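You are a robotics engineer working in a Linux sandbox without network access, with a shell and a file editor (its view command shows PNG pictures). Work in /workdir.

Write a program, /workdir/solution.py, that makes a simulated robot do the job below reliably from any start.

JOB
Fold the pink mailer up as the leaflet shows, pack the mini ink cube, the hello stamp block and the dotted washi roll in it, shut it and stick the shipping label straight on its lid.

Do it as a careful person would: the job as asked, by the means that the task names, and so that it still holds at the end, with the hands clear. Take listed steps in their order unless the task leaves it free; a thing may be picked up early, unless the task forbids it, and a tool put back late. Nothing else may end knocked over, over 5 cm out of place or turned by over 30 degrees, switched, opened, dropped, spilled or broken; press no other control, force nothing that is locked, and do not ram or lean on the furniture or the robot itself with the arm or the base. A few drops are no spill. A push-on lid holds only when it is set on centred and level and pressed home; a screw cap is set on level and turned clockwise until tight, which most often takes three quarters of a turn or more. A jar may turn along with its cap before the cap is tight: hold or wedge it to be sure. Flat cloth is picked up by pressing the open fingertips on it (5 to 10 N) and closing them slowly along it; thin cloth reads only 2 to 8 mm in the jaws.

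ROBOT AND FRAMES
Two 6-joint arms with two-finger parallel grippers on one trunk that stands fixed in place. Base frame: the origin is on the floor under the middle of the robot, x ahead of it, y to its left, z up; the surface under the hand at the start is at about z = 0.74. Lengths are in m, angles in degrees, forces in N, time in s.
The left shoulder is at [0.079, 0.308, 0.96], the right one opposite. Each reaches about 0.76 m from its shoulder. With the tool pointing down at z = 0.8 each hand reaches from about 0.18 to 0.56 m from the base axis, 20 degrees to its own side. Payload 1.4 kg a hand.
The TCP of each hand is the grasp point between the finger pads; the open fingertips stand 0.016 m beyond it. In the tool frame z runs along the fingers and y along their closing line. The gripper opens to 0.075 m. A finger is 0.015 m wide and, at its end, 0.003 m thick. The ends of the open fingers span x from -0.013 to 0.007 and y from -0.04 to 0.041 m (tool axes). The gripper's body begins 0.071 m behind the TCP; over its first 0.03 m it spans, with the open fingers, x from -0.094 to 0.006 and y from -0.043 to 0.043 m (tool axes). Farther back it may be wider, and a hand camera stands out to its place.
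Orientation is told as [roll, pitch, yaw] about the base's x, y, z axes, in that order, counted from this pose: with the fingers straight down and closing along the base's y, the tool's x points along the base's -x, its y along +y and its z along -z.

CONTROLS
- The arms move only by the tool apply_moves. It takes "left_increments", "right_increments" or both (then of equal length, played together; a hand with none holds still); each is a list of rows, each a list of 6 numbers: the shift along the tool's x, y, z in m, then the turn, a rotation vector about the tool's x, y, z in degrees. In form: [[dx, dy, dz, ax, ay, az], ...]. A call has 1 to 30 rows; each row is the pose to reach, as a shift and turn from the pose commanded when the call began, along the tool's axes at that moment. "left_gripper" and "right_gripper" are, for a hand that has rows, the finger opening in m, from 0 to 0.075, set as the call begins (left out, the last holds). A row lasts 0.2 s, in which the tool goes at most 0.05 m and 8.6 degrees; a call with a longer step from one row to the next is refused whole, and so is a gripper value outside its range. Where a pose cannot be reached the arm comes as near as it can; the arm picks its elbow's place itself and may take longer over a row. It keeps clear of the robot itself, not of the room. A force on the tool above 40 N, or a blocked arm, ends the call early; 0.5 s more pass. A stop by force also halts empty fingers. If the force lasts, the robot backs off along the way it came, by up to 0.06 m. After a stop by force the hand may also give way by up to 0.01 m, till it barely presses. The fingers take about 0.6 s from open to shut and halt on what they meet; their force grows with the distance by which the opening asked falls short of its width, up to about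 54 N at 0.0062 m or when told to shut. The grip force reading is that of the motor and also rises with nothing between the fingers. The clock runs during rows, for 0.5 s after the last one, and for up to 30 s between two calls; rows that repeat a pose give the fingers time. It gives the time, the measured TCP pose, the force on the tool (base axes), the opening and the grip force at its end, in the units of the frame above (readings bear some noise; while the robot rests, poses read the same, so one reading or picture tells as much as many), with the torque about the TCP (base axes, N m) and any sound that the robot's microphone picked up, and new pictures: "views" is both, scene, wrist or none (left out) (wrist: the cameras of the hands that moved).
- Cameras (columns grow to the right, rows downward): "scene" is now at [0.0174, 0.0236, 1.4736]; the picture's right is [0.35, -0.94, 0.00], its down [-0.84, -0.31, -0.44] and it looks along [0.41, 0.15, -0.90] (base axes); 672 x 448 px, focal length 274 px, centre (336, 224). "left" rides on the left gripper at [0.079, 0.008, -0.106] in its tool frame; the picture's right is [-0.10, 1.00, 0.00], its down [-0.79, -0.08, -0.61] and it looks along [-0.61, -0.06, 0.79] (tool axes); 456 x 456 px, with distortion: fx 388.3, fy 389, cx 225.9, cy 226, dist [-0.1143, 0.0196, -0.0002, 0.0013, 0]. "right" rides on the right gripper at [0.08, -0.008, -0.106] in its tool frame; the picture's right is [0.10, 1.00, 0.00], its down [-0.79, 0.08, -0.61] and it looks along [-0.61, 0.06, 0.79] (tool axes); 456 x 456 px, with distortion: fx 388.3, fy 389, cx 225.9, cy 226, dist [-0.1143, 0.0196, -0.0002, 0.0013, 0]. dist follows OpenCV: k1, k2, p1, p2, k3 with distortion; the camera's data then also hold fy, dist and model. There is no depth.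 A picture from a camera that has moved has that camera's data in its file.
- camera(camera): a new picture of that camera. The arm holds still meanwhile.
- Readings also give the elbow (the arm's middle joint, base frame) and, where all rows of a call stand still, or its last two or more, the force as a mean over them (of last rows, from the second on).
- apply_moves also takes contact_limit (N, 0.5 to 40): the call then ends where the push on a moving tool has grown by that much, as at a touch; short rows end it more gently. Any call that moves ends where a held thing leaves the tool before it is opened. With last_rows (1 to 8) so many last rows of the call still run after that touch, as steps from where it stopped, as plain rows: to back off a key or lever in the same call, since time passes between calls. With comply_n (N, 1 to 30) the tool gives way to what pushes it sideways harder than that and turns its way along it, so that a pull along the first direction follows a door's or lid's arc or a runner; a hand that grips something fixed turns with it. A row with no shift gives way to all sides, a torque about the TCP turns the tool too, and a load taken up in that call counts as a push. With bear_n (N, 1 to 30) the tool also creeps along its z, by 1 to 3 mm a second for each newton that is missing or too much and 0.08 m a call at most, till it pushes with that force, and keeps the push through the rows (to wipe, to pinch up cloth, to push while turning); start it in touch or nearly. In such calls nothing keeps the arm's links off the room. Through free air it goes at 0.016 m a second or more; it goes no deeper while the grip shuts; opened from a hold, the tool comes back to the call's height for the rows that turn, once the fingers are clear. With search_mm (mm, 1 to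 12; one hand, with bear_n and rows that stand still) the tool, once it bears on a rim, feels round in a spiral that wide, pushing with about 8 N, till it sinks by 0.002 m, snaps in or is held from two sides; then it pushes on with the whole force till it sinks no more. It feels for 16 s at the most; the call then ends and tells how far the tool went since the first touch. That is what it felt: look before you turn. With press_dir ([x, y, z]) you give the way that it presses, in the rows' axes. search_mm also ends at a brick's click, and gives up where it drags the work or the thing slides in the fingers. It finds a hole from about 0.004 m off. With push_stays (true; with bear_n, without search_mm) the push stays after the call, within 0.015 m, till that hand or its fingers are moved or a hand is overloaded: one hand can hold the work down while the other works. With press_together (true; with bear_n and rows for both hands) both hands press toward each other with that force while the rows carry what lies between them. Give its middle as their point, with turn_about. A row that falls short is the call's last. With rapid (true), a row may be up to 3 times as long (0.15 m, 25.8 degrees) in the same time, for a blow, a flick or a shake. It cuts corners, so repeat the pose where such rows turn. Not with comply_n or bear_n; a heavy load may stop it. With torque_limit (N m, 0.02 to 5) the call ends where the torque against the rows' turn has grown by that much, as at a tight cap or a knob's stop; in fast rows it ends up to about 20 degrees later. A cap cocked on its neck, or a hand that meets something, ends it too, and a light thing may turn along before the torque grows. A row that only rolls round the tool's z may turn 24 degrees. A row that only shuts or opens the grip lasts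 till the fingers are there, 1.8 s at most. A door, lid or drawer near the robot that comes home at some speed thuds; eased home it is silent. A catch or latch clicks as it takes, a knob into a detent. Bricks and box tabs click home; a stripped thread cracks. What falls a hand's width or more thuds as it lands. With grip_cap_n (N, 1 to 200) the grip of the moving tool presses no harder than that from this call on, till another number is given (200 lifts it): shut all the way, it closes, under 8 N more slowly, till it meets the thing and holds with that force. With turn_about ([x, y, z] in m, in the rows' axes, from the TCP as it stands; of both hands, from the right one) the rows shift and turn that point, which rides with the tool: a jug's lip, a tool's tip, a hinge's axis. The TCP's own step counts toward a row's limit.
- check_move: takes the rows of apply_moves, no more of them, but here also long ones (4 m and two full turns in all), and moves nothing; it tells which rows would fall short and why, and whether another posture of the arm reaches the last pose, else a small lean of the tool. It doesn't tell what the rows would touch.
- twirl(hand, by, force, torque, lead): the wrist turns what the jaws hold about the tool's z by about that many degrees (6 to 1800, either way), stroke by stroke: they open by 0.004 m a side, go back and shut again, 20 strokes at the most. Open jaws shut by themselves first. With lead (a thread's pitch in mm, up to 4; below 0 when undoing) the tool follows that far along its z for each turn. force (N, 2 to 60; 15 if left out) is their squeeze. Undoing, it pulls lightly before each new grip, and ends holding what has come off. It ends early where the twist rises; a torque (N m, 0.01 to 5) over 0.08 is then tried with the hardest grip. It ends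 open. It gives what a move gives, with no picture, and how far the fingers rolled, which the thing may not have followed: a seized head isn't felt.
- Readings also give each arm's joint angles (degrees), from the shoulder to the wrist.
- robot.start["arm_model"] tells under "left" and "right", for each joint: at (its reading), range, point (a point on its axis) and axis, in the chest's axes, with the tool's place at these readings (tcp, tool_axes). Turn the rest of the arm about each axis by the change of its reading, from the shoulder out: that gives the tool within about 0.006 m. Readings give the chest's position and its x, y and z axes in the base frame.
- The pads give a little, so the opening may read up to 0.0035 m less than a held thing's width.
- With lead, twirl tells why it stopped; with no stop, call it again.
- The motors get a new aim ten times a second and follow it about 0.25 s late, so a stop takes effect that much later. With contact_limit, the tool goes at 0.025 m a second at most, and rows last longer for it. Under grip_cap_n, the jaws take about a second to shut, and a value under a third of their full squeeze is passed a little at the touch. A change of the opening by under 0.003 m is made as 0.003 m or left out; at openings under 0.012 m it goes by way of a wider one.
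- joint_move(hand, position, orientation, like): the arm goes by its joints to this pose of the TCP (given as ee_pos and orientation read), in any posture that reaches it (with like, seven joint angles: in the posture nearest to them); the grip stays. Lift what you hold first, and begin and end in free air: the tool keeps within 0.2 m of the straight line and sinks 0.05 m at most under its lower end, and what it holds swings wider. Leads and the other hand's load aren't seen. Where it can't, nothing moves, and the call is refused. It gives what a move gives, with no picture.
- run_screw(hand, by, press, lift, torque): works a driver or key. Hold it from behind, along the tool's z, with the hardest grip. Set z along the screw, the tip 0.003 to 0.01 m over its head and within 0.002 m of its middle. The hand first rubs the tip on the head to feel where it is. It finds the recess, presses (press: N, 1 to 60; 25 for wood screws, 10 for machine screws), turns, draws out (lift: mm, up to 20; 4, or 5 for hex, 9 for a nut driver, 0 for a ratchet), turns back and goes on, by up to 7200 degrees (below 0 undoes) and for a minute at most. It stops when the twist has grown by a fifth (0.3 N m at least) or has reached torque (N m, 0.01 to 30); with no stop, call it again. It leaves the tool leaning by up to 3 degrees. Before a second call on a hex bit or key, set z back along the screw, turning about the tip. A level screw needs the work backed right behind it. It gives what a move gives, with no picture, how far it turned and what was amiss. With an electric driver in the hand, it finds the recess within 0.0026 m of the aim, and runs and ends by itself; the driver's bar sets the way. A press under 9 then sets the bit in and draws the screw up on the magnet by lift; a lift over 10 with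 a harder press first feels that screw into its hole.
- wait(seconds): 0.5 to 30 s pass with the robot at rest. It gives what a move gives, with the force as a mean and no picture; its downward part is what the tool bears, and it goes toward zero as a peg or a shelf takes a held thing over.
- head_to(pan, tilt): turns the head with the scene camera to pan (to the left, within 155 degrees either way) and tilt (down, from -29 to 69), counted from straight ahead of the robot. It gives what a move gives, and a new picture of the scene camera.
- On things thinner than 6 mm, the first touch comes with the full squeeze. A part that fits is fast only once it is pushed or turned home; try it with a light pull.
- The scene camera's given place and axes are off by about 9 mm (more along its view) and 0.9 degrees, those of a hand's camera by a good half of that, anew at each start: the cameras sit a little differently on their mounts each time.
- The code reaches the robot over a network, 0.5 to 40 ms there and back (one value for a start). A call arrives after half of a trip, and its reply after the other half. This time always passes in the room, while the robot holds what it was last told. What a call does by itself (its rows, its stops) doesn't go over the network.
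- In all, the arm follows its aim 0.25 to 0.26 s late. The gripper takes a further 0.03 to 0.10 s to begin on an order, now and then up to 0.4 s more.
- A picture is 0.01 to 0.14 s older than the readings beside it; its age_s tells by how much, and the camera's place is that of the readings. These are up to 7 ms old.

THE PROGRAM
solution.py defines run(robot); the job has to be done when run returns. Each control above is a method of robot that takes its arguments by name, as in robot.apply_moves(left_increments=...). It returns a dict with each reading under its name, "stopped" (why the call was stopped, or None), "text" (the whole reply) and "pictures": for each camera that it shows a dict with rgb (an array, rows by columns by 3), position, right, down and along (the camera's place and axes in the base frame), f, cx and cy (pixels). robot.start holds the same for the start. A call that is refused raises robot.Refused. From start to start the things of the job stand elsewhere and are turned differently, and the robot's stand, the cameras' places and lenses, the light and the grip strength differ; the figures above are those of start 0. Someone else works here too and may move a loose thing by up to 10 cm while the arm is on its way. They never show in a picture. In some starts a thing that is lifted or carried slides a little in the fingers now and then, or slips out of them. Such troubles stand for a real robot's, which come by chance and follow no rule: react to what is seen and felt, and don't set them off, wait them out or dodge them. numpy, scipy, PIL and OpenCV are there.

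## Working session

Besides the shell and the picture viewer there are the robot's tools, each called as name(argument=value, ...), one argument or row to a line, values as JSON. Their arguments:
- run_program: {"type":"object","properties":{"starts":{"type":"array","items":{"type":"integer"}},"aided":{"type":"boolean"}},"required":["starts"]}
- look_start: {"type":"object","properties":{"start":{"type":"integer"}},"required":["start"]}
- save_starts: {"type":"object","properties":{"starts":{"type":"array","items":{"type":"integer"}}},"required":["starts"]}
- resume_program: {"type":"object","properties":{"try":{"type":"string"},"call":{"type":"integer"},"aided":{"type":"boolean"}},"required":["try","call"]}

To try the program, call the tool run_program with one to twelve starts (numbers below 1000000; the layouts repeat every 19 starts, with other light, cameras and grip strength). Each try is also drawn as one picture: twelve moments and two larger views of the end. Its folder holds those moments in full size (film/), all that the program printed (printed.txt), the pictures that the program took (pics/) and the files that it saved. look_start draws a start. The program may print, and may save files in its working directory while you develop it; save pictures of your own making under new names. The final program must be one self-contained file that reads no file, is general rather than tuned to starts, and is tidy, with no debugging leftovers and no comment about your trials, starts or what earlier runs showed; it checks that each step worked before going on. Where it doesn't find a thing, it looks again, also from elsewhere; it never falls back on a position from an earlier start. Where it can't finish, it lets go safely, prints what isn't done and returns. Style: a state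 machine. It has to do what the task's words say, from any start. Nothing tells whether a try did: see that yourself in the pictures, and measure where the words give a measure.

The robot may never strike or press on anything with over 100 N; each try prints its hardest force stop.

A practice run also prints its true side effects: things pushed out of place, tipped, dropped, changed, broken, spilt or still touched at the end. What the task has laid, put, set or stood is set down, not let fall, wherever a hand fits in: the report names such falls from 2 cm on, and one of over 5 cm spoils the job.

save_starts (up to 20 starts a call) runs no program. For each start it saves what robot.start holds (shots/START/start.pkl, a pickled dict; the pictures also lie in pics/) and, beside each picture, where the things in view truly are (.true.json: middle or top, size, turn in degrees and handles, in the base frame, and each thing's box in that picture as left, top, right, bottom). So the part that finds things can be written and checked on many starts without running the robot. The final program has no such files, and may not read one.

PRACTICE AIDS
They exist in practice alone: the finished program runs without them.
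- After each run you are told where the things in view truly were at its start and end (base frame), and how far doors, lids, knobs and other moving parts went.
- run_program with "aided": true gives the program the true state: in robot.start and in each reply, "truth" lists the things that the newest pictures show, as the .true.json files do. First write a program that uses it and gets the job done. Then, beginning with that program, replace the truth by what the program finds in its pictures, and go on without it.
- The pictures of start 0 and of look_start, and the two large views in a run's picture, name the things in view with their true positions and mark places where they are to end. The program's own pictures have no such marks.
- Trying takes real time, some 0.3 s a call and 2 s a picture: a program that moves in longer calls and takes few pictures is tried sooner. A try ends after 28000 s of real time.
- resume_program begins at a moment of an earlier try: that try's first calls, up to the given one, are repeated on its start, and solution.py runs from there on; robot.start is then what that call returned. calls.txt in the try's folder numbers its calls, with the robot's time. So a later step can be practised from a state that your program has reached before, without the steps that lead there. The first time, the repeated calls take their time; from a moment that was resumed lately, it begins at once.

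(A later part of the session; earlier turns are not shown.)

```bash
cd /workdir && cat src/30_vision.py src/40_tracker.py
```

```text
# ---------------------------------------------------------------------------------------------
# The robot's own shape, as convex lumps

CAMERA_MOUNT = {
    "left": frame((78.92, 7.38, -121.79), turn((-28.412, -31.349, 91.751))),
    "right": frame((80.97, -7.25, -122.88), turn((-30.532, -27.698, 81.105))),
}
FINGER_LUMPS = (  # x, z and thickness
    ((6, 0, 1.8), (-6, 0, 1.8), (7, -25, 6), (-30, -25, 7)),
    ((7, -25, 6), (-30, -25, 7), (8, -62, 21), (-55, -50, 18), (8, -80, 21), (-55, -80, 24)),
    ((-55, -50, 18), (-55, -80, 24), (-92, -66, 29), (-92, -80, 29)),
)
BASE_PLATE = ((-75, 152), (-425, 425), (85, 146))


def block(xs, ys, zs):
    return np.array([(x, y, z) for x in xs for y in ys for z in zs], float)


def drum(a, b, radius):
    u = unit(cross(b - a, vec(0.37, 0.59, 0.71)))
    angles = np.arange(0, 360, 36)
    ring = radius * (np.outer(cos(angles), u) + np.outer(sin(angles), cross(unit(b - a), u)))
    return np.vstack([a + ring, b + ring])


def hand_lumps(hand, pose, gap):
    eye = CAMERA_MOUNT[hand][:3, 3] + (2, 0, -8)
    lumps = [[(x, s * (gap / 2 + y), z) for x, z, thick in lump for y in (0, thick)]
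             for lump in FINGER_LUMPS for s in (1, -1)]
    lumps += [block((-94, 8), (-gap / 2 - 29, gap / 2 + 29), (-74, -88)), block((-94, 8), (-44, 44), (-76, -102)),
              drum(vec(-44, 0, -100), vec(-44, 0, -215), 31), block((-92, -70), (-16, 16), (-100, -122)),
              eye + block((-15, 15), (-12, 12), (-15, 15)), drum(eye, vec(-20, 0, -130), 5)]
    return [place(pose, lump) for lump in lumps]


def arm_lumps(hand, chain, gap):
    p = chain.points
    outward = SIDE[hand] * chain.axes[4]
    knuckle = p[2] + 60 * turn(-(90 - FOREARM_BEND) * chain.axes[2]) @ chain.ways[2]
    return hand_lumps(hand, chain.pose, gap) + [
        drum(p[4] + 30 * outward, p[4] + 102 * outward, 33), drum(p[3] + 10 * outward, p[4] + 10 * outward, 42),
        drum(p[3] - 45 * chain.axes[3], p[3] + 45 * chain.axes[3], 36), drum(knuckle, p[3], 40),
        np.vstack([drum(point - 52 * chain.axes[2], point + 52 * chain.axes[2], 42) for point in (p[2], knuckle)]),
        drum(p[1], p[2], 48)]


# ---------------------------------------------------------------------------------------------
# Pictures

class View:
    """One picture, its lens, and the robot's state when it was taken."""

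    def __init__(self, name, picture, joints, swings, gaps):
        self.name, self.rgb = name, np.asarray(picture["rgb"])
        self.joints, self.swings, self.gaps = joints, swings, gaps
        self.focal = vec(picture["f"], picture.get("fy", picture["f"]))
        self.centre = vec(picture["cx"], picture["cy"])
        self.dist = np.asarray(picture.get("dist", np.zeros(5)), float)
        self.given = frame(to_world(picture["position"]), np.array([picture[k] for k in ("right", "down", "along")]).T)
        self.pose = self.given

    def project(self, points):
        """Pixels of world points; those behind or far beside the camera land well outside the picture."""
        local = (np.asarray(points, float) - self.pose[:3, 3]) @ self.pose[:3, :3]
        flat = local[..., :2] / np.maximum(local[..., 2:], 1.0)
        k1, k2, p1, p2, _ = self.dist
        r2 = np.minimum((flat ** 2).sum(axis=-1, keepdims=True), 2.0)
        skew = 2 * np.clip(flat @ vec(p2, p1), -0.01, 0.01)[..., None]
        return self.centre + self.focal * (flat * (1 + k1 * r2 + k2 * r2 ** 2 + skew) + r2 * vec(p2, p1))

    def rays(self, pixels):
        flat = ((np.asarray(pixels, float) - self.centre) / self.focal).reshape(-1, 1, 2)
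        flat = cv2.undistortPoints(flat, np.eye(3), self.dist)[:, 0]
        return np.c_[flat, np.ones(len(flat))] @ self.pose[:3, :3].T

    def on_level(self, pixels, height):
        rays, eye = self.rays(pixels), self.pose[:3, 3]
        return eye + rays * ((height - eye[2]) / np.minimum(rays[:, 2:], -1e-3))

    def inside(self, pixels, margin=0):
        return ((pixels >= margin) & (pixels < vec(*self.rgb.shape[1::-1]) - 1 - margin)).all(axis=-1)

    def colours(self, blur):
        return cv2.GaussianBlur(self.rgb.astype(np.float32), (0, 0), blur)

    def mask_of(self, lumps, grow):
        mask = np.zeros(self.rgb.shape[:2], np.uint8)
        for lump in lumps:
            ahead = (lump - self.pose[:3, 3]) @ self.pose[:3, 2] > 15
            if ahead.sum() >= 3:
                cv2.fillConvexPoly(mask, cv2.convexHull(self.project(lump[ahead]).round().astype(np.int32)), 1)
        return cv2.dilate(mask, np.ones((2 * grow + 1, 2 * grow + 1), np.uint8))


def sample(image, pixels, order=1):
    return map_coordinates(image, [pixels[..., 1], pixels[..., 0]], order=order, mode="nearest")


def redness(colours):
    """Above zero on the pink card, near zero on grey things, below zero on the green mat."""
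    return (colours[..., 0] - colours[..., 1]) / (colours[..., 0] + colours[..., 1] + 20)


def find_fingertips(views):
    """Pixels of the two open fingertips' corners, from pictures with differing backgrounds."""
    view = views[0]
    bright = np.percentile([v.colours(0.6).max(axis=2) for v in views], 85, axis=0)
    to_camera = view.pose @ inverse(CAMERA_MOUNT[view.name])
    across, along = np.meshgrid(np.arange(20, 60, 0.1), np.arange(-22, 18, 0.1))
    pixels = []
    for s in (1, -1):
        grid = view.project(place(to_camera, np.stack([np.full_like(across, 6), s * across, along], axis=-1)))
        patch = sample(bright, grid)
        level = (np.percentile(patch[:60], 8) + np.percentile(patch[100:], 60)) / 2
        _, labels = cv2.connectedComponents((patch < level).astype(np.uint8))
        if not labels[0].any():
            return None
        finger = labels == np.bincount(labels[0][labels[0] > 0]).argmax()
        end = np.flatnonzero(finger.sum(axis=1) > 4).max()
        if not 35 < end < len(patch) - 5 or finger[end - 30].sum() > 75:
            return None
        pixels.append(grid[end, np.flatnonzero(finger[end - 30]).max() - 15])
    return np.array(pixels)


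# ---------------------------------------------------------------------------------------------
# One estimate of the arms' errors, the cameras' mounts and the mailer's pose and folds

ARM_AT = {"left": 0, "right": 29}  # 17 kinematic errors, 6 of the camera's mount, 6 of momentary slack
SCENE_AT, BOX_AT, CREASE_AT = 58, 64, 70
ARM_SPREAD = [6, 5, 4, 0.4, 0.5, 0.5, 0.4, 0.4, 0.5, 2, 2, 2.5] + [0.55] * 5 + [5] * 3 + [0.4] * 3
SLACK = vec(0.06, 0.05, 0.03, 0.08, 0.05, 0.05)
FINGERTIP_CORNERS = np.array([(6, 39.0, -1.1), (6, -39.0, -1.1)])


class Edges:
    """Points on the mailer's rim with the places where one picture shows them."""

    def __init__(self, view, panel, local, normal, target, found):
        self.view, self.expected = view, panel
        self.panel, self.local, self.normal, self.target = panel[found], local[found], normal[found], target[found]
        self.miss = np.zeros(found.sum())


class Tracker:
    NAMES = list(PANELS)
    MOVED_BY = np.array([[crease in lineage(name) for crease in CREASES] for name in PANELS])

    def __init__(self):
        spread = (ARM_SPREAD + list(SLACK)) * 2 + [6, 6, 10, 0.8, 0.8, 0.8] + [0.01] * (6 + len(CREASES))
        self.state = np.zeros(len(spread))
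        self.cover = np.diag(np.square(spread))
        for at in ARM_AT.values():
            self.state[at + 4] = -1.0
        self.edges = []

    # -- what is known

    @property
    def box(self):
        x = self.state[BOX_AT:BOX_AT + 6]
        return frame(x[:3], turn((x[3], x[4], 0)) @ turn(x[5] * EZ))

    @property
    def angles(self):
        return dict(zip(CREASES, self.state[CREASE_AT:]))

    def panels(self):
        return folded(self.box, self.angles)

    def errors(self, hand):
        return self.state[ARM_AT[hand]:ARM_AT[hand] + 17]

    def chain(self, hand, view):
        slack = self.state[ARM_AT[hand] + 23:ARM_AT[hand] + 29]
        return true_chain(hand, view.joints[hand] + slack, self.errors(hand), view.swings[hand])

    def aim(self, view):
        """Gives the view its true pose; returns the camera's motion per unit of each unknown."""
        spin, slide = np.zeros((2, len(self.state), 3))

        def turns(index, axes, points):
            spin[index:index + len(axes)] = np.radians(axes)
            slide[index:index + len(axes)] = np.cross(points, np.radians(axes))

        if view.name == "scene":
            at, mount = SCENE_AT, view.given
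        else:
            at, chain = ARM_AT[view.name], self.chain(view.name, view)
            slide[at:at + 3], slide[at + 12:at + 17] = np.eye(3), chain.ways
            turns(at + 3, np.eye(3), chain.points[0])
            turns(at + 6, chain.axes, chain.points)
            turns(at + 23, chain.axes, chain.points)
            at, mount = at + 17, chain.pose @ CAMERA_MOUNT[view.name]
        view.pose = mount @ frame(self.state[at:at + 3], turn(self.state[at + 3:at + 6]))
        slide[at:at + 3] = mount[:3, :3].T
        turns(at + 3, mount[:3, :3].T, view.pose[:3, 3])
        return spin, slide

    def robot_mask(self, view):
        lumps = [lump for hand in HANDS for lump in arm_lumps(hand, self.chain(hand, view), view.gaps[hand])]
        return view.mask_of(lumps + [block(*BASE_PLATE)], 2 if view.name == "scene" else 5)

    # -- what may have changed

    def reset(self, index, value, spread):
        self.state[index] = value
        self.cover[index, :] = self.cover[:, index] = 0
        self.cover[index, index] = np.square(spread)

    def put_box(self, x, y, yaw, shift, twist):
        self.reset(BOX_AT + np.arange(6), (x, y, 0, 0, 0, yaw), (shift, shift, 0.01, 0.01, 0.01, twist))

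    def loosen(self, shift, twist):
        index = BOX_AT + np.array([0, 1, 5])
        self.cover[index, index] += np.square([shift, shift, twist])

    def expect(self, crease, angle=None, spread=10.0):
        index = CREASE_AT + CREASES.index(crease)
        self.reset(index, self.state[index] if angle is None else angle, spread)

    # -- what the pictures add

    def find_edges(self, view, images, reach):
        """Searches across each visible piece of rim for the step from card to what lies behind it."""
        red, tint, hidden = images
        poses, eye = self.panels(), view.pose[:3, 3]
        parts = []
        for number, (name, pose) in enumerate(poses.items()):
            rim = RIMS[name]
            face = CARD if place(inverse(pose), eye)[2] > 0 else 0.0
            local = np.c_[rim[:, :2], np.full(len(rim), face)]
            points = place(pose, local)
            parts.append((np.full(len(rim), number), local, points, rim[:, 2:] @ pose[:3, :2].T,
                          np.tile(pose[:3, 2], (len(rim), 1))))
        panel, local, points, outward, facing = (np.concatenate(part) for part in zip(*parts))
        pixels = view.project(points)
        along = unit(view.project(points + np.cross(facing, outward)) - pixels)
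        normal = np.c_[along[:, 1], -along[:, 0]]
        normal *= np.sign(((view.project(points + outward) - pixels) * normal).sum(axis=1))[:, None]
        square = np.abs((unit(points - eye) * facing).sum(axis=1))
        keep = np.flatnonzero(view.inside(pixels, 5) & (square > 0.1) & (sample(hidden, pixels, 0) == 0))
        if len(keep):
            beside = eye + view.rays(pixels[keep] + 3 * normal[keep])
            keep = keep[np.isinf(first_hit(poses, eye, beside))]
        panel, local, pixels, normal = panel[keep], local[keep], pixels[keep], normal[keep]

        steps = np.arange(-reach - 4, reach + 4.1, 0.5)
        line = pixels[:, None] + steps[None, :, None] * normal[:, None]
        light, colour, blocked = sample(red, line), sample(tint, line), sample(hidden, line, 0)
        drop = (light[:, 6:-10] - light[:, 10:-6]) / (light[:, :-16] + 20)
        plausible = (colour[:, :-16] > 0.05) & (colour[:, 16:] < -0.08) & (blocked[:, 8:-8] == 0)
        score = drop * plausible * np.exp(-0.5 * (steps[8:-8] / reach) ** 2)
        score[:, [0, -1]] = 0
        rows, best = np.arange(len(score)), np.clip(score.argmax(axis=1), 1, score.shape[1] - 2)
        before, peak, after = (drop[rows, best + k] for k in (-1, 0, 1))
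        offset = steps[8:-8][best] + 0.25 * np.clip((before - after) / np.minimum(before - 2 * peak + after, -1e-5), -2, 2)
        return Edges(view, panel, local, normal, pixels + offset[:, None] * normal, score[rows, best] > 0.08)

    def rows_for(self, view, points, normal, target):
        """Misses along the normals in pixels, and their slopes for motions of the camera and of the points."""
        spin, slide = self.aim(view)
        pixels = view.project(points)
        slope = np.stack([((view.project(points + 0.1 * e) - pixels) * normal).sum(axis=1) / 0.1 for e in np.eye(3)], 1)
        moment = np.cross(points, slope)
        return ((target - pixels) * normal).sum(axis=1), -(slope @ slide.T + moment @ spin.T), slope, moment

    def edge_rows(self, edges):
        poses = self.panels()
        stack = np.array(list(poses.values()))[edges.panel]
        points = np.einsum("nij,nj->ni", stack[:, :3, :3], edges.local) + stack[:, :3, 3]
        edges.miss, rows, slope, moment = self.rows_for(edges.view, points, edges.normal, edges.target)
        axes = np.radians([EX, EY, EZ] + [poses[name][:3, :3] @ PANELS[name].axis for name in CREASES])
        pivots = [self.box[:3, 3]] * 3 + [place(poses[name], PANELS[name].pivot) for name in CREASES]
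        rows[:, BOX_AT:BOX_AT + 3] = slope
        rows[:, BOX_AT + 3:] = moment @ axes.T + slope @ np.cross(pivots, axes).T
        rows[:, CREASE_AT:] *= self.MOVED_BY[edges.panel]
        return rows

    def update(self, views, reaches=(20, 12, 7, 4, 3)):
        """Fits all unknowns to the pictures, searching ever nearer to where the edges are expected."""
        for at in ARM_AT.values():
            self.reset(at + 23 + np.arange(6), 0, SLACK)
        before, firmness = self.state.copy(), np.linalg.inv(self.cover)
        images = [(view.colours(0.7)[..., 0], redness(view.colours(1.0))) for view in views]
        for reach in reaches:
            self.edges = []
            for view, image in zip(views, images):
                self.aim(view)
                span = max(3, reach // 3) if view.name == "scene" else reach
                self.edges.append(self.find_edges(view, (*image, self.robot_mask(view)), span))
            for _ in range(3):
                weight, pull = firmness.copy(), firmness @ (before - self.state)
                for edges in self.edges:
                    if len(edges.miss):
                        rows = self.edge_rows(edges)
                        noise = max(0.6, reach / (15 if edges.view.name == "scene" else 5))
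                        trust = 1 / (8 * (noise ** 2 + edges.miss ** 2))
                        weight += rows.T @ (rows * trust[:, None])
                        pull += rows.T @ (trust * edges.miss)
                self.state += np.linalg.solve(weight, pull)
        self.cover = np.linalg.inv(weight)
        for view in views:
            self.aim(view)

    def fit_fingertips(self, view, pixels):
        """Ties a hand's camera to its fingers."""
        before, firmness = self.state.copy(), np.linalg.inv(self.cover)
        at = ARM_AT[view.name] + 17
        for _ in range(3):
            points = np.repeat(place(self.chain(view.name, view).pose, FINGERTIP_CORNERS), 2, axis=0)
            miss, rows, _, _ = self.rows_for(view, points, np.tile(np.eye(2), (2, 1)), np.repeat(pixels, 2, axis=0))
            rows[:, :at] = rows[:, at + 6:] = 0
            weight = firmness + rows.T @ rows / 0.6 ** 2
            self.state += np.linalg.solve(weight, firmness @ (before - self.state) + rows.T @ miss / 0.6 ** 2)
        self.cover = np.linalg.inv(weight)

    def agreement(self, *names):
        """Share and number of the expected rim points that the last pictures showed in their place."""
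        numbers = [self.NAMES.index(name) for name in names or self.NAMES]
        expected = sum(np.isin(edges.expected, numbers).sum() for edges in self.edges)
        shown = sum((np.isin(edges.panel, numbers) & (np.abs(edges.miss) < 1.5)).sum() for edges in self.edges)
        return shown / max(expected, 1), shown
```

```bash
cd /workdir && cat src/50_motion.py src/60_job.py dev/harness.py dev/build.py
```

```text
# ---------------------------------------------------------------------------------------------
# Moving the arms

JOINT_DRAG = vec(0.28, 0.68, 0.54, 0.36, 0.48, 0.38)  # degrees by which friction holds a joint back
JOINT_SPRING = vec(80, 80, 80, 10, 10, 10)  # N m per radian
ROW_TIME = 0.2


def in_steps(paths, shift, twist):
    """Splits the legs of equally long paths alike, so that no step is longer than given."""
    steps = {hand: [] for hand in paths}
    for leg in range(len(next(iter(paths.values()))) - 1):
        spans = np.array([apart(poses[leg], poses[leg + 1]) for poses in paths.values()])
        count = max(1, int(np.ceil((spans / (shift, twist)).max() - 0.05)))
        for hand, poses in paths.items():
            steps[hand] += [blend(poses[leg], poses[leg + 1], (k + 1) / count) for k in range(count)]
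    return steps


class Arm:
    """What one arm has been told."""

    def __init__(self, hand, reply):
        self.goal = read_joints(reply, hand)
        self.command = read_pose(reply, hand)
        self.heading = np.zeros(6)
        self.trim = np.zeros(6)
        self.push = np.zeros(3)
        self.in_step = False


class Body:
    """Moves the fingertips along true paths, allowing for the arms' errors, friction and give."""

    def __init__(self, robot, tracker):
        self.robot, self.tracker, self.reply = robot, tracker, robot.start
        self.arms = {hand: Arm(hand, self.reply) for hand in HANDS}
        self.sounds = []

    # -- readings

    def note(self, reply):
        self.reply = reply
        self.sounds += [str(value) for key, value in reply.items() if "sound" in key or "heard" in key]

    def chain(self, hand, q):
        return true_chain(hand, q, self.tracker.errors(hand), self.arms[hand].heading[0])

    def pose(self, hand):
        """Where the hand is."""
        return self.chain(hand, read_joints(self.reply, hand)).pose

    def goal(self, hand):
        """Where the hand was last sent."""
        return true_chain(hand, self.arms[hand].goal, self.tracker.errors(hand)).pose

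    def gap(self, hand):
        return 1000 * self.reply[hand + "_finger_gap"]

    def view(self, name):
        picture = self.robot.camera(camera=name)["pictures"][name]
        view = View(name, picture, {hand: read_joints(self.reply, hand) for hand in HANDS},
                    {hand: self.arms[hand].heading[0] for hand in HANDS}, {hand: self.gap(hand) for hand in HANDS})
        self.tracker.aim(view)
        return view

    def joints_for(self, hand, pose):
        """The joint readings at which the hand truly has a pose, and their room to the limits."""
        asked, errors = pose, self.tracker.errors(hand)
        for _ in range(3):
            q, room = solve_arm(hand, asked)
            asked = Chain(hand, q).pose @ inverse(true_chain(hand, q, errors).pose) @ pose
        return solve_arm(hand, asked)

    # -- commands

    def command_for(self, hand, q, push):
        """The pose to ask for, so that the joints come to q and the fingertips exert push."""
        arm = self.arms[hand]
        heading = np.clip(arm.heading + (q - arm.goal) / 0.06, -1, 1)
        arm.trim *= (1 - np.abs(heading - arm.heading) / 2) * np.exp(-np.abs(q - arm.goal) / 3)
        arm.goal, arm.heading, arm.push = q, heading, push
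        give = np.degrees(Chain(hand, q).levers(Chain(hand, q).pose[:3, 3]) @ push / 1000 / JOINT_SPRING)
        lead = JOINT_DRAG * heading + arm.trim + give
        lead[0] += JOINT_PLAY[0] * heading[0]
        return Chain(hand, q + lead).pose

    def send(self, commands, grips=None, **options):
        """Plays lists of commanded poses, one a row. Card that slides in the fingers only interrupts them."""
        to_tcp = frame(-TIP_BEYOND_TCP * EZ)
        slips = 0
        while len(next(iter(commands.values()))):
            commands = in_steps({hand: [self.arms[hand].command] + poses for hand, poses in commands.items()}, 46, 8)
            arguments = dict(options)
            for hand, poses in commands.items():
                back = inverse(self.arms[hand].command @ to_tcp)
                steps = [back @ pose @ to_tcp for pose in poses[:30]]
                arguments[hand + "_increments"] = [[*(step[:3, 3] / 1000).tolist(), *rotvec_of(step[:3, :3]).tolist()]
                                                   for step in steps]
                if hand in (grips or {}):
                    arguments[hand + "_gripper"] = float(np.clip(grips[hand], 0, OPEN)) / 1000
            try:
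                self.note(self.robot.apply_moves(**arguments))
                problem = self.reply["stopped"] or next((key for key in self.reply if "out of reach" in key), None)
            except self.robot.Refused as refusal:
                problem = str(refusal)
            if problem and "left the tool" in problem and slips < 6:
                slips += 1
                done = int(re.search(r"row (\d+)", problem + " row 1").group(1)) - 1
                for hand, arm in self.arms.items():
                    commands.setdefault(hand, [arm.command] * len(poses))
                    arm.command = read_pose(self.reply, hand)
            elif problem:
                for hand in HANDS if self.reply["stopped"] else commands:
                    self.arms[hand] = Arm(hand, self.reply)
                raise Trouble(f"a move was cut short ({problem})")
            else:
                done = 30
                for hand, poses in commands.items():
                    self.arms[hand].command = poses[:30][-1]
            commands = {hand: poses[done:] for hand, poses in commands.items()}

    def play(self, joint_paths, pushes=None, grips=None, **options):
        """Plays joint paths together; a hand's push changes evenly to its new value."""
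        count = max(len(path) for path in joint_paths.values())
        commands = {}
        for hand, path in joint_paths.items():
            path = list(path) + [path[-1]] * (count - len(path))
            push = np.asarray((pushes or {}).get(hand, np.zeros(3)), float)
            if push.ndim == 1:
                old = self.arms[hand].push
                push = [old + (push - old) * min(1.0, (k + 1) / min(count, 2)) for k in range(count)]
            commands[hand] = [self.command_for(hand, q, push[min(k, len(push) - 1)]) for k, q in enumerate(path)]
        self.send(commands, grips, **options)

    def follow(self, paths, speed=60.0, pushes=None, grips=None, **options):
        """Leads the hands straight through their lists of poses, in step with each other."""
        legs = max(len(path) for path in paths.values())
        stops = {hand: [self.goal(hand)] + list(path) + [path[-1]] * (legs - len(path)) for hand, path in paths.items()}
        joint_paths = {hand: [] for hand in paths}
        for hand, poses in in_steps(stops, speed * ROW_TIME, min(6.0, speed / 8)).items():
            for pose in poses:
                q, room = self.joints_for(hand, pose)
                if room < 1:
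                    raise Trouble(f"the {hand} hand cannot reach {pose[:3, 3].round()}")
                joint_paths[hand].append(q)
        self.play(joint_paths, pushes, grips, **options)

    def move(self, hand, *poses, speed=60.0, push=(0, 0, 0), gap=None, **options):
        self.follow({hand: poses}, speed, {hand: push}, None if gap is None else {hand: gap}, **options)

    def grip(self, hand, gap, **options):
        """Sets the fingers' opening and waits for them."""
        self.send({hand: [self.arms[hand].command] * 2}, {hand: gap}, **options)

    def settle(self, *hands, within=0.7, tries=3):
        """Trims the command until the free hands are where they were sent."""
        for _ in range(tries):
            astray = [hand for hand in hands if apart(self.pose(hand), self.goal(hand))[0] > within]
            for hand in astray:
                arm = self.arms[hand]
                miss = arm.goal - read_joints(self.reply, hand)
                miss[0] += JOINT_PLAY[0] * arm.heading[0]
                turned_back = (miss * arm.heading < 0) & (np.abs(miss) > 0.08)
                arm.trim = np.where(turned_back, 0, arm.trim + miss)
                arm.heading = np.where(turned_back, np.sign(miss), arm.heading)
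            if astray:
                self.play({hand: [self.arms[hand].goal] for hand in astray})

    def get_in_step(self, hand):
        """Makes the commanded pose known again by naming it outright. Needs free air."""
        pose = read_pose(self.reply, hand)
        position = (place(pose, -TIP_BEYOND_TCP * EZ) + MAT_HEIGHT * EZ) / 1000
        try:
            self.note(self.robot.joint_move(hand=hand, position=position.tolist(), like=self.reply[hand + "_joint angles"],
                                            orientation=list(self.reply[hand + "_orientation"])))
        except self.robot.Refused:
            return
        self.arms[hand] = Arm(hand, self.reply)
        self.arms[hand].command, self.arms[hand].in_step = pose, True

    def swing(self, targets, grips=None, speed=130.0):
        """Takes free hands to poses by turning their joints evenly."""
        ends, count = {}, 1
        for hand, pose in targets.items():
            if not self.arms[hand].in_step:
                self.get_in_step(hand)
            ends[hand], room = self.joints_for(hand, pose)
            if room < 1:
                raise Trouble(f"the {hand} hand cannot reach {pose[:3, 3].round()}")
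            poses = [Chain(hand, q).pose for q in np.linspace(self.arms[hand].goal, ends[hand], 9)]
            spans = np.array([apart(a, b) for a, b in zip(poses, poses[1:])])
            count = max(count, int(np.ceil(8 * (spans / (speed * ROW_TIME, 6.5)).max())))
        shares = np.r_[np.arange(1, count), count - 0.4, count - 0.1, count] / count
        self.play({hand: self.arms[hand].goal + np.outer(shares, q - self.arms[hand].goal) for hand, q in ends.items()},
                  grips=grips)


def stance(tip, camera_side, lean=0.0, towards=0.0):
    """A hand pose: fingers down, camera to one compass side, the wrist then leant towards another."""
    rotation = turn(lean * vec(-sin(towards), cos(towards), 0)) @ turn((camera_side + 180) * EZ) @ DOWN
    return frame(tip, rotation)


PARKED = {hand: stance((290, 400 * SIDE[hand], 190), 180) for hand in HANDS}


class Job:
    def __init__(self, robot):
        self.robot, self.tracker = robot, Tracker()
        self.body = Body(robot, self.tracker)

    def look(self, *names, **options):
        views = [self.body.view(name) for name in names]
        self.tracker.update(views, **options)
        return views

    def calibrate(self):
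        for hand, s in SIDE.items():
            views = []
            for x, y, z, side, lean, towards in ((-20, 110, 110, 180, 0, 0), (10, 70, 60, 100, 10, 90), (20, 110, 50, 60, 30, 130),
                                                 (-30, 60, 40, 150, 30, 130), (-50, 110, 45, 200, 35, 90), (0, 120, 45, 235, 5, 90),
                                                 (-50, 100, 30, 170, 0, 0)):
                self.body.swing({hand: self.tracker.box @ stance((x, s * y, z), s * side, lean, s * towards)})
                views.append(self.body.view(hand))
                if len(views) == 3:
                    self.tracker.fit_fingertips(views[0], find_fingertips(views))
                    self.tracker.update(views, (40, 25, 12, 7, 4, 3))
            self.tracker.update(views[3:])
            self.body.swing({hand: PARKED[hand]})



# ================= practice harness (not part of the final program) =================
import pickle, base64, zlib, time, traceback, copy, sys
np.set_printoptions(precision=1, suppress=True, linewidth=200)
SHORT={'front wall':'front','back wall':'back','lid':'lid','tuck flap':'flap'}
for _s in HANDS: SHORT.update({_s+' outer wall':_s+' outer',_s+' wall top':_s+' top',_s+' inner wall':_s+' inner',_s+' front ear':_s+' front ear',_s+' back ear':_s+' back ear',_s+' lid wing':_s+' wing'})
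def abbr(n): return n if ' ' not in n else ''.join(w[0] for w in n.split())
LOGF=[]
def log(*a):
    if not LOGF: LOGF.append(open('log.txt','w'))
    print(*a,file=LOGF[0],flush=True)
def plain(o):
    if isinstance(o,dict): return {k:plain(v) for k,v in o.items()}
    if isinstance(o,(list,tuple)): return type(o)(plain(v) for v in o)
    if type(o).__name__ in globals() and hasattr(o,'__dict__'): return {'__cls__':type(o).__name__,**{k:plain(v) for k,v in o.__dict__.items() if k not in('robot','edges','reply','views') and not(k=='tracker' and isinstance(o,Body))}}
    return o
def unplain(o):
    if isinstance(o,dict):
        d={k:unplain(v) for k,v in o.items() if k!='__cls__'}
        if '__cls__' not in o: return d
        x=object.__new__(globals()[o['__cls__']]); x.__dict__.update(d); return x
    if isinstance(o,(list,tuple)): return type(o)(unplain(v) for v in o)
    return o
class Spy:
    def __init__(s,robot,n=0): s._r=robot; s.n=n; s.start=robot.start; s.Refused=robot.Refused; s.truth=robot.start.get('truth'); s.t=0
    def __getattr__(s,name):
        def call(**kw):
            s.n+=1; o=getattr(s._r,name)(**kw); s.truth=o.get('truth'); s.t=o.get('time',s.t)
            odd={k:v for k,v in o.items() if not any(w in k for w in('left_','right_','joints allow','chest','head pan','text','time','pictures','truth','taken')) and v}
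            if odd: log('  call',s.n,name,odd)
            return o
        return call
G={}
def truth_now():
    T={t['name']:t for t in G['spy'].truth or []}
    S={SHORT[n[12:]]:t for n,t in T.items() if n[12:] in SHORT}; A={n:t['now'] for n,t in S.items()}; m=T.get('pink mailer')
    if m and not m['tilt']:
        Bi=inverse(frame(vec(*m['centre'])*1e3,turn((m['yaw']+90)*EZ)))
        for n,t in S.items():
            par=PANELS[n].parent
            if par not in A and par!='floor' and PANELS[par].parent=='floor':
                p=place(Bi,vec(*t['pivot'])*1e3)-PANELS[par].pivot*(1,1,0); A[par]=round(atan2(p[2],p@unit(PANELS[par].pivot*(1,1,0))))
    return T,A
def overlay(tr,view,edges=None):
    im=view.rgb[...,::-1].copy(); k=1
    if view.name=='scene':
        k=3; c=view.project(tr.box[:3,3]+[30,0,20]).astype(int); o=np.clip(c-76,0,[672-152,448-152]); im=cv2.resize(im[o[1]:o[1]+152,o[0]:o[0]+152],None,fx=3,fy=3,interpolation=cv2.INTER_CUBIC)
    else: o=np.zeros(2)
    f=lambda p:tuple(np.round(((p-o+.5)*k-.5)*8).astype(int).clip(-30000,30000).tolist())
    poses=tr.panels(); eye=view.pose[:3,3]; hid=tr.robot_mask(view)
    for n,P in poses.items():
        pts=place(P,np.c_[RIMS[n][:,:2],np.full(len(RIMS[n]),CARD/2)]); px=view.project(pts); ok=view.inside(px)&(first_hit(poses,eye,pts,n)>.99)&(sample(hid,px,0)==0)
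        for p in px[ok]: cv2.circle(im,f(p),5,(255,60,0),-1,cv2.LINE_AA,3)
    if edges is not None:
        for p,m in zip(edges.target,edges.miss): cv2.circle(im,f(p),6,(0,255,255) if abs(m)<1.5 else (0,0,255),-1,cv2.LINE_AA,3)
    return im if view.name=='scene' else im[::-1,::-1].copy()
_update=Tracker.update
def spy_update(self,views,*a,**k):
    pre=copy.deepcopy(plain(self)); r=_update(self,views,*a,**k)
    if 'spy' not in G: return r
    n=G['spy'].n; T,A=truth_now(); sd=np.sqrt(np.diag(self.cover))
    pickle.dump(dict(tr=pre,post=plain(self),views=plain(views),a=a,k=k,truth=G['spy'].truth),open(f'u{n:04d}.pkl','wb'))
    for e in self.edges: cv2.imwrite(f'o{n:04d}{e.view.name[0]}.jpg',overlay(self,e.view,e),[1,88])
    m=T.get('pink mailer')
    log(f'[{n}] look',''.join(v.name[0] for v in views),'box',self.state[BOX_AT+np.array([0,1,5])],tb(m),'agr %.2f/%d'%self.agreement(),
        ' '.join(f"{abbr(c)}={v:.0f}"+(f"~{s:.0f}" if s>1.5 else '')+(f"({A[c]:.0f})" if c in A else '') for (c,v),s in zip(self.angles.items(),sd[CREASE_AT:]) if abs(v)>.5 or abs(A.get(c,0))>.5))
    return r
Tracker.update=spy_update
def checkpoint(job,name):
    n=G['spy'].n; pickle.dump((n,plain(job)),open(f'c{n:04d}.pkl','wb')); log(f'== checkpoint {n} {name} t={G["spy"].t}')
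def restore(robot):
    if RESUME is None: G['spy']=Spy(robot); return Job(G['spy'])
    n,d=pickle.loads(zlib.decompress(base64.b85decode(RESUME))); G['spy']=Spy(robot,n); old=unplain(d)
    if 'left_ee_pos' not in robot.start: G['spy'].start=G['spy'].wait(seconds=.5)
    job=Job(G['spy']); job.tracker.__dict__.update(old.tracker.__dict__); job.body.__dict__.update(old.body.__dict__)
    job.__dict__.update({k:v for k,v in old.__dict__.items() if k not in('tracker','body')})
    return job
def st(job,tag='',hands=HANDS):
    b=job.body; B=inverse(job.tracker.box); T,A=truth_now(); m=T.get('pink mailer')
    log(f'[{G["spy"].n}] {tag}',' '.join(f"{h[0]}{(B@b.pose(h))[:3,3]} e{B[:3,:3]@(b.pose(h)-b.goal(h))[:3,3]} g{b.gap(h):.1f}" for h in hands),tb(m),' '.join(f'{abbr(c)}:{A[c]:.0f}' for c in CREASES if abs(A.get(c,0))>.5))
def sync(j,*names):
    j.body.view('scene')
    for n,a in truth_now()[1].items(): j.tracker.expect(n,a,1)
    m=truth_now()[0].get('pink mailer')
    if m: j.tracker.put_box(m['centre'][0]*1000,m['centre'][1]*1000,m['yaw']+90,.5,.5)
    return j.look(*names)
def ang(n): return truth_now()[1].get(n,np.nan)
def tb(m): return '' if not m else 'T%.0f,%.0f,%.0f'%(m['centre'][0]*1e3,m['centre'][1]*1e3,wrap(m['yaw']+90))+(' z%.0f t%s'%(m['centre'][2]*1e3-750,m['tilt']) if m['tilt'] or m['centre'][2]>.7505 else '')
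def run(robot):
    try: main(robot)
    except Exception as e: log(traceback.format_exc()[-600:])
#!/usr/bin/env python3
"""build.py EXPERIMENT.py [checkpoint.pkl] -> solution.py with harness;  build.py final -> clean solution.py"""
import sys,glob,base64,zlib
src=''.join(open(f).read() for f in sorted(glob.glob('/workdir/src/*.py')))
if sys.argv[1]!='final':
    src+=open('/workdir/dev/harness.py').read()
    open('/workdir/dev/lib.py','w').write(src)
    if sys.argv[1]=='lib': sys.exit()
    src+='\nRESUME=%r\n'%(base64.b85encode(zlib.compress(open(sys.argv[2],'rb').read())) if len(sys.argv)>2 else None)+(open('/workdir/dev/strokes.py').read() if 'W(j' in open(sys.argv[1]).read() else '')+open(sys.argv[1]).read()
compile(src,'solution.py','exec'); open('/workdir/solution.py','w').write(src.rstrip()+'\n')
```

```bash
cd /workdir && cat dev/strokes.py dev/e_back.py dev/e3.py dev/e1.py dev/opt.py; cat dev/last
```

```text
MIRROR=np.diag([1.,-1,1,1])
def St(tip,cam,*leans,at=(0,0,0)):
    R=turn((cam+180)*EZ)@DOWN
    for l,t in leans: R=turn(l*vec(-sin(t),cos(t),0))@R
    return frame(tip,R)@frame(-vec(*at))
class W:
    def __init__(s,j,h): s.j,s.h,s.b=j,h,j.body
    def w(s,p): return s.j.tracker.box@(p if s.h=='left' else MIRROR@p@MIRROR)
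    def local(s,p): p=inverse(s.j.tracker.box)@p; return p if s.h=='left' else MIRROR@p@MIRROR
    def here(s): return s.local(s.b.goal(s.h))
    def go(s,*P,push=(0,0,0),**k): s.b.move(s.h,*[s.w(p) for p in P],push=(np.array(push,float)*(1,SIDE[s.h],1))@s.j.tracker.box[:3,:3].T,**k)
    def path(s,P,F,speed=60,**k):
        Q=[];R=[];last=s.here(); f0=(s.b.arms[s.h].push@s.j.tracker.box[:3,:3])*(1,SIDE[s.h],1)
        for p,f in zip(P,F):
            q=in_steps({0:[last,p]},speed*ROW_TIME,6)[0]; Q+=q; R+=[f0+(vec(*f)-f0)*(i+1)/len(q) for i in range(len(q))]; last,f0=p,vec(*f)
        s.go(*Q,push=R,speed=speed*1.5,**k)
    def by(s,*d,**k): s.go(shifted(s.here(),vec(*d)),**k)
    def swing(s,p,gap=0): s.b.swing({s.h:s.w(p)},{s.h:gap})
    def st(s,tag): st(s.j,tag,[s.h])
    def wait(s,t): s.b.note(s.j.robot.wait(seconds=t))
def on(panel,p,**a): return place(folded(np.eye(4),{k.replace('_',' '):v for k,v in a.items()})[panel],p)
def hold_floor(h,f=14):
    H=lambda z:St((-20,60,z),75,(40,80),at=(6,0,0))
    h.swing(H(75)); h.go(H(6),speed=80); h.go(H(3),push=(0,0,-f))
def back_ear(h,e0):
    def E(e):
        p=on('left back ear',(51.5+18,80+36,-3-4*np.interp(e,(90,150),(0,1))),back=90,left_back_ear=e)
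        return St(p,np.interp(e,(0,70),(220,240)),(50,np.interp(e,(10,80),(118,180))))
    h.swing(shifted(E(e0-20),vec(0,50,30))); h.go(E(e0-20))
    h.go(*[E(e) for e in np.linspace(e0-10,90,14)]); h.st('ear90')
    h.go(*[E(e) for e in range(100,161,10)],push=(1,-.5,0)); h.st('ear160'); h.wait(8)
    h.go(*[E(e) for e in range(150,59,-10)]); h.st('off'); h.by(0,50,50)
def flat_ear(h):
    def P(a,r=47,dz=0,tilt=-2): return St((-72,80+r*cos(a),r*sin(a)+dz),180,(tilt,90),at=(0,-1.8,0))
    F=lambda a,n,t=.5:(0,-n*cos(a)-t*sin(a),t*cos(a)-n*sin(a))
    h.swing(P(0,55,30))
    for N in(4.5,6):
        h.go(P(0,55,10)); h.go(P(0,54,1),speed=40); h.go(P(0,50),speed=20,push=(0,-.5,-1)); h.go(P(0),push=(0,-N,-.7)); h.b.view(h.h)
        A=range(10,71,10); h.path([P(a) for a in A],[F(a,np.interp(a,(30,70),(N,2))) for a in A],speed=42); h.st('ear70')
        h.go(P(60,60),P(30,62)); h.st('rest')
        if ang('left front ear')>10: break
    h.go(P(5,52,tilt=15),P(5,42,tilt=15),P(25,34,tilt=15),*[P(a,32,tilt=10) for a in range(45,151,15)],push=(0,-.5,0)); h.st('ear150'); h.wait(8)
    h.go(*[P(a,32,tilt=10) for a in range(135,59,-15)]); h.st('off'); h.by(0,5,35)
def handle(h,o):
    def P(a,dz=0): return St(on('left front ear',(-80,108,1.35),front=a,left_front_ear=90)+dz*EZ,180,(np.interp(a,(0,90),(6,22)),180),at=(0,0,-7))
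    h.go(P(0,35),gap=34); h.go(P(0)); h.b.settle(h.h); h.b.grip(h.h,0,grip_cap_n=10); h.st('pinched %s'%h.b.reply[h.h+'_grasp_force'])
    A=range(10,91,10); h.path([P(a) for a in A],[(3*sin(a+45),0,3*cos(a+45)) for a in A],speed=40); h.st('90')
    h.go(P(90),push=(2,0,-5)); h.st('90+'); 
    H=lambda z:St((-51.5,55,z),90,(45,90),at=(6,0,0))
    o.by(0,0,65); o.go(H(68),gap=34); o.go(H(14)); o.b.settle(o.h); o.b.grip(o.h,0,grip_cap_n=30); o.go(H(14),push=(0,0,-12)); o.st('pinch')
    h.go(P(90)); h.go(P(90),gap=24); h.by(0,0,50); h.st('free')
U=lambda a:vec(cos(a),sin(a))
def S(o,t,i,r): return vec(83.2,1.35)+53.1*U(o)+6.9*U(o+t)+r*U(o+t+i)+1.8*U(o+t+i-90)
def SP(p,g=50,l=-2):
    lean=np.interp(p[0],(120,165),(22,0))
    return St((-28,*p),180,(lean,180),(l,90),at=(6,-g/2-1,0))
def side_up(h,R=31):
    P=SP; s=h.h
    def T(o,t,i,r,l):
        a=o+t+i; fl=101-l
        return P(S(o,t,i,r) if a>fl else S(o,t,i,52)-(52-r)*U(fl),l=l)
    def Fm(o,t,i,r,mo,mt):
        p=S(o,t,i,r); a=p-vec(83.2,1.35); c=a-53.1*U(o); return vec(0,*np.linalg.solve([[-a[1],a[0]],[-c[1],c[0]]],[mo,mt]))
    def F(a,n,t=1): return vec(0,*(t*U(a+90)-n*U(a)))
    def seat(N): h.go(P((202,4)),P((200,1)),speed=50); h.go(P((196,.5)),speed=20,push=(0,-.5,-1)); h.go(P((195,.5)),push=(0,-N,-1))
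    def C(a,r=57): return P(vec(138,.3)+r*U(a))
    h.swing(P((204,70)),50); h.go(P((204,10))); h.b.view('scene')
    for k in range(3):
        seat(4); h.go(C(13),speed=20,push=(0,-4,0)); h.go(*[C(13,58)]*5,C(13,64),push=[(0,-f,0) for f in(2,1.3,.8,.4,0,0)])
        seat(5); A=range(5,76,5)
        h.path([C(a) for a in A],[F(min(a,42),np.interp(a,(30,60,75),(6,4,2.5)),.5) for a in A]); h.st('curl')
        h.go(P((175,45)),P((202,40))); h.st('rest')
        if ang(s+' top')>10: break
    h.go(P((200,12),l=10))
    for Q in(((0,30,5),(0,38,8),(3,42,10),(10,48,11),(20,50,11),(30,50,11),(40,52,11)),((50,54,12),(60,58,12),(70,62,13),(78,66,13),(84,72,13))):
        h.path([T(*q,R,np.interp(q[0],(40,80),(10,0))) for q in Q],[Fm(*q,R if sum(q)>91 else 52,80,65) for q in Q],speed=45); h.st(str(Q[-1]))
def side_down(h,R=31):
    for t,i,g in((75,25,50),(80,40,46),(85,52,36),(90,62,28),(90,74,21),(90,84,16),(90,90,12),(90,90,8)):
        h.go(SP(S(89,t,i,R),max(g,9)),push=(0,.5,-3),gap=g); h.st(f'i{i} g{g} F{h.b.reply[h.h+"_grasp_force"]}')
    h.go(h.here()); h.go(h.here(),gap=30); h.st('open'); h.by(0,0,60); h.st('off')
def padpose(p,az,g,lean,tilt,cam=90):
    s=about(vec(*p),tilt*vec(-sin(az),cos(az),0))@stance(p,az+cam,lean,az+cam)
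    k=-np.sign(s[:3,1]@vec(cos(az),sin(az),0))
    return s@frame((-6*(lean>0),k*g/2,0))
def main(robot):
    j=restore(robot); b=j.body; tr=j.tracker; B=tr.box; b.view('scene')
    b.move('right',b.goal('right'),push=(0,0,-22))
    def P(a,out=0,dz=0): 
        return B@padpose((51.5+163*cos(a),67.4+out,163*sin(a)+dz),90,60,max(25,a),6)
    F=lambda a,n,t:(-t*sin(a),-n,t*cos(a))
    for N in(5.5,6.5,5):
        b.move('left',P(0,8,18),gap=60); b.move('left',P(0,7,1),speed=40); b.move('left',P(0,3,0),speed=20,push=F(0,.5,-1))
        b.move('left',P(0,0,0),push=F(0,N,-.7)); b.view('left'); log(f'N{N}:')
        A=list(range(4,49,4))
        b.move('left',*[P(a) for a in A],speed=60,push=[F(a,N,1) for a in A]); st(j,'top',['left']); b.note(j.robot.wait(seconds=1.5)); st(j,'held',[])
        A=list(range(44,19,-4)); b.move('left',*[P(a) for a in A],P(20,10),speed=60,push=[F(a,N*(a-20)/28,0) for a in A]); st(j,'rest',[])
        if ang('back')>8: break
    b.move('left',P(20,20,40),gap=0)
    def Q(a,r,y,lean,tilt,az=10,off=3,drop=0): return B@padpose((51.5+r*cos(a)+off*sin(a),y,1.35+r*sin(a)-off*cos(a)-drop),az,0,lean,tilt)
    E=lambda a:Q(a,140,82,45,10,10,3,20)
    b.move('left',shifted(E(10),vec(8,0,70)),shifted(E(10),vec(8,0,0))); b.move('left',E(10),push=(-3,-.5,0)); A=range(15,101,5); b.move('left',*[E(a) for a in A],speed=65,push=[(-np.interp(a,(30,60),(3,1)),0,0) for a in A]); st(j,'100',['left'])
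    b.move('left',*[E(a) for a in range(90,39,-10)]); st(j,'rest',[]); sync(j,'left','right','scene'); B=tr.box
    H=lambda z:B@stance((-5,-150,z),-90,35,-90)
    b.move('right',shifted(b.goal('right'),25*EZ),H(25),gap=75); b.move('right',H(5),speed=40); b.move('right',H(3),push=(0,0,-14)); checkpoint(j,'back45'); b.view('scene')
    b.move('left',*[E(a) for a in range(50,101,10)],*[Q(a,120,80,45,5) for a in(110,120,130,138)]); st(j,'138',['left'])
    b.move('left',Q(138,90,60,35,0,0),Q(138,44,40,20,10,0)); st(j,'slid',['left'])
    for a,f in((142,6),(147,10),(152,14),(157,18),(160,22)):
        b.move('left',Q(a,44,40,20,10,0),push=(-f*sin(a)*.7,0,f*cos(a))); st(j,f'f{f} {b.reply["left_wrist_force"]}',['left'])
    b.note(j.robot.wait(seconds=8)); st(j,'8s',['left']); sync(j,'left','right','scene')
    b.move('left',Q(140,44,40,20,10,0)); st(j,'140',['left'])
    b.move('left',*[Q(a,44,40,20,10,0,3+(140-a)*.5) for a in range(130,69,-10)]); st(j,'off',['left']); sync(j,'left','right','scene'); checkpoint(j,'back')
def main(robot):
    j=restore(robot); b=j.body; L=W(j,'left'); R=W(j,'right'); b.view('scene')
    L.by(0,130,0); L.by(0,0,60); R.by(0,0,70); hold_floor(R); sync(j,'scene','right')
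    back_ear(L,-44); sync(j,'scene','left'); checkpoint(j,'back ear'); b.view('scene')
    flat_ear(L); sync(j,'scene','left'); checkpoint(j,'flat ear'); b.view('scene')
    handle(L,R); sync(j,'scene','left','right'); checkpoint(j,'front')
    L.by(0,60,0); side_up(L); sync(j,'left','right','scene'); checkpoint(j,'up')
    side_down(L); sync(j,'left','right','scene'); checkpoint(j,'side')
def run(robot):
    j=restore(robot); b=j.body; tr=j.tracker
    m=truth_now()[0]['pink mailer']; tr.put_box(m['centre'][0]*1000,m['centre'][1]*1000,m['yaw']+90,1,1)
    b.swing(PARKED); b.note(j.robot.head_to(pan=0,tilt=64)); j.look('scene',reaches=(30,20,9,4))
    j.calibrate(); j.look('scene'); checkpoint(j,'calibrated'); B=tr.box
    b.swing({'right':B@stance((0,-40,40),-150,15,-90),'left':B@stance((-72,140,40),180,30,90)},grips={'left':0,'right':0}); st(j,'swung')
    b.follow({'right':[B@stance((0,-40,10),-150,15,-90)],'left':[B@stance((-72,140,10),180,30,90)]},speed=40); st(j,'down')
    b.settle(*HANDS); st(j,'settled')
    for f in (0,3,6,12,6):
        b.move('right',B@stance((0,-40,2),-150,15,-90),speed=20,push=(0,0,-f)); st(j,f'push{f}',['right']); log(b.reply['right_wrist_force'])
    for z in (4,2,0,-2):
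        b.move('left',B@stance((-72,140,z),180,30,90),speed=20); st(j,f'z{z}',['left']); log(b.reply['left_wrist_force'])
    b.move('left',B@stance((-72,131,1),180,30,90),speed=20,push=(0,0,-1)); st(j,'slide',['left'])
    b.move('left',B@stance((-72,124,1),180,30,90),speed=20,push=(0,-2,-1)); st(j,'slide',['left']); j.look('left')
    def arc(a,r): return B@stance((-72,80+r*cos(a),1+r*sin(a)),180,30,90)
    for a,r in((10,44),(25,42),(45,36),(70,32),(95,32)):
        b.move('left',arc(a,r),speed=25,push=(0,-2*(a<30),0)); st(j,f'arc{a}',['left'])
    tr.expect('left front ear',95,20); j.look('left','scene')
    b.move('left',arc(20,45)); st(j,'released',['left']); tr.expect('left front ear',truth_now()[1].get('left front ear',60),20); j.look('left','scene','right')
    b.note(j.robot.wait(seconds=10)); st(j,'10s',['left'])
from plan import *
from scipy.spatial import ConvexHull
import itertools,functools
@functools.lru_cache(None)
def planes(hand,gap):
    P=[np.unique(ConvexHull(l).equations.round(5),axis=0) for l in hand_lumps(hand,np.eye(4),gap)]
    return np.vstack(P).astype(np.float32),np.cumsum([0]+[len(p) for p in P[:-1]])
def skin(lumps,step=12):
    out=[]
    for l in lumps:
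        for s in ConvexHull(l).simplices:
            a,b,c=l[s]; n=int(max(norm(a-b),norm(b-c),norm(a-c))/step)+1
            out+=[a+(b-a)*i/n+(c-a)*k/n for i in range(n+1) for k in range(n+1-i)]
    out=np.array(out); return out[np.unique((out/(step/2)).round(),axis=0,return_index=True)[1]]
@functools.lru_cache(None)
def hskin(hand,gap): return skin(hand_lumps(hand,np.eye(4),gap),16)
def hdist(hand,pose,gap,pts):
    P,ix=planes(hand,gap); q=place(inverse(pose),pts).astype(np.float32)
    return np.maximum.reduceat(q@P[:,:3].T+P[:,3],ix,axis=1).min(axis=1),q
def drums(hand,ch):
    p=ch.points; o=SIDE[hand]*ch.axes[4]; kn=p[2]+60*turn(-(90-FOREARM_BEND)*ch.axes[2])@ch.ways[2]
    return [(p[4]+30*o,p[4]+102*o,33),(p[3]+10*o,p[4]+10*o,42),(p[3]-45*ch.axes[3],p[3]+45*ch.axes[3],36),(kn,p[3],40)]
def ddist(D,pts):
    best=1e9
    for a,b,r in D:
        u=unit(b-a); t=(pts-a)@u; best=min(best,np.maximum(np.maximum(-t,t-norm(b-a)),norm(pts-a-np.outer(t,u))-r).min())
    return best
def grid(n,step=9):
    o=PANELS[n].outline; g=np.array(list(itertools.product(np.arange(o[:,0].min()+3,o[:,0].max(),step),np.arange(o[:,1].min()+3,o[:,1].max(),step))))
    g=np.vstack([g[PANELS[n].covers(g)],RIMS[n][::2,:2],o]); return np.c_[g,np.full(len(g),CARD/2)]
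GRID={n:grid(n) for n in PANELS}
def cloud(angles,skip=()):
    p=np.vstack([place(P,GRID[n]) for n,P in folded(np.eye(4),angles).items() if abbr(n) not in skip]); return np.vstack([p[p[:,2]>4],[(0,0,-500)]])
def platepts(B): return place(inverse(B),[(x,y,z) for x,z in((152,85),(152,115),(152,146),(120,146),(80,146)) for y in range(-400,401,12)])
BOXES=[boxat(335,0,0),boxat(365,0,0)]
def scores(hand,pose,gap,card,other=None,boxes=BOXES,free=14):
    d,q=hdist(hand,pose,gap,card); far=q[:,2]<-free
    S={'card':d[far].min()-1.35 if far.any() else 99}
    sk=hskin(hand,gap); sk=sk[sk[:,2]<-40]; S['mat']=place(pose,sk)[:,2].min()-3; S['room']=S['plate']=S['hh']=99
    for k,B in enumerate(boxes):
        qq,room=solve_arm(hand,B@pose); S['room']=min(S['room'],room)
        if room<0: break
        D=[(*place(inverse(B),[a,b]),r) for a,b,r in drums(hand,Chain(hand,qq))]; pp=platepts(B)
        S['card']=min(S['card'],ddist(D,card)); S['plate']=min(S['plate'],hdist(hand,pose,gap,pp)[0].min(),ddist(D,pp))
        if other is not None: S['hh']=min(S['hh'],hdist(hand,pose,gap,other[k])[0].min(),ddist(D,other[k]))
    return S
def otherpts(hand,pose,gap,boxes=BOXES): return [place(inverse(B),skin(arm_lumps(hand,Chain(hand,solve_arm(hand,B@pose)[0]),gap)[:-2],25)) for B in boxes]
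def worth(S): return min(S['card'],S['mat']+4,S['room']+2,S['plate']-8,S['hh']-10)
def fmt(S): return ' '.join(f'{k} {v:.0f}' for k,v in S.items() if v<35)
def search(hand,cases,gap=0,other=None,n=4,cams=range(15,256,15),leans=range(0,66,10),boxes=BOXES,tows=range(0,360,20),free=14):
    """cases: (tip,card cloud); one orientation for all"""
    s=SIDE[hand]; R=[]
    for c in cams:
        for l in leans:
            for t in (tows if l else [0]):
                w=99
                for tip,card in cases:
                    pose=stance(tip,s*c,l,s*t)
                    if solve_arm(hand,boxes[0]@pose)[1]<0 or place(pose,hskin(hand,gap))[:,2].min()<-6: w=-99; break
                    S=scores(hand,pose,gap,card,other,boxes,free)
                    if worth(S)<w: w,Sw=worth(S),S
                    if w<-5: break
                if w>-5: R.append((w,c,l,t,Sw))
    R.sort(key=lambda r:-r[0]); seen=[]
    for w,c,l,t,S in R:
        if all(abs(c-c0)>20 for c0 in seen) and len(seen)<n: seen.append(c); print(f'   {w:.0f} cam {s*c} lean {l} tow {s*t}:',fmt(S))
#!/bin/bash
ls -d /workdir/runs/* | sort | tail -1
```

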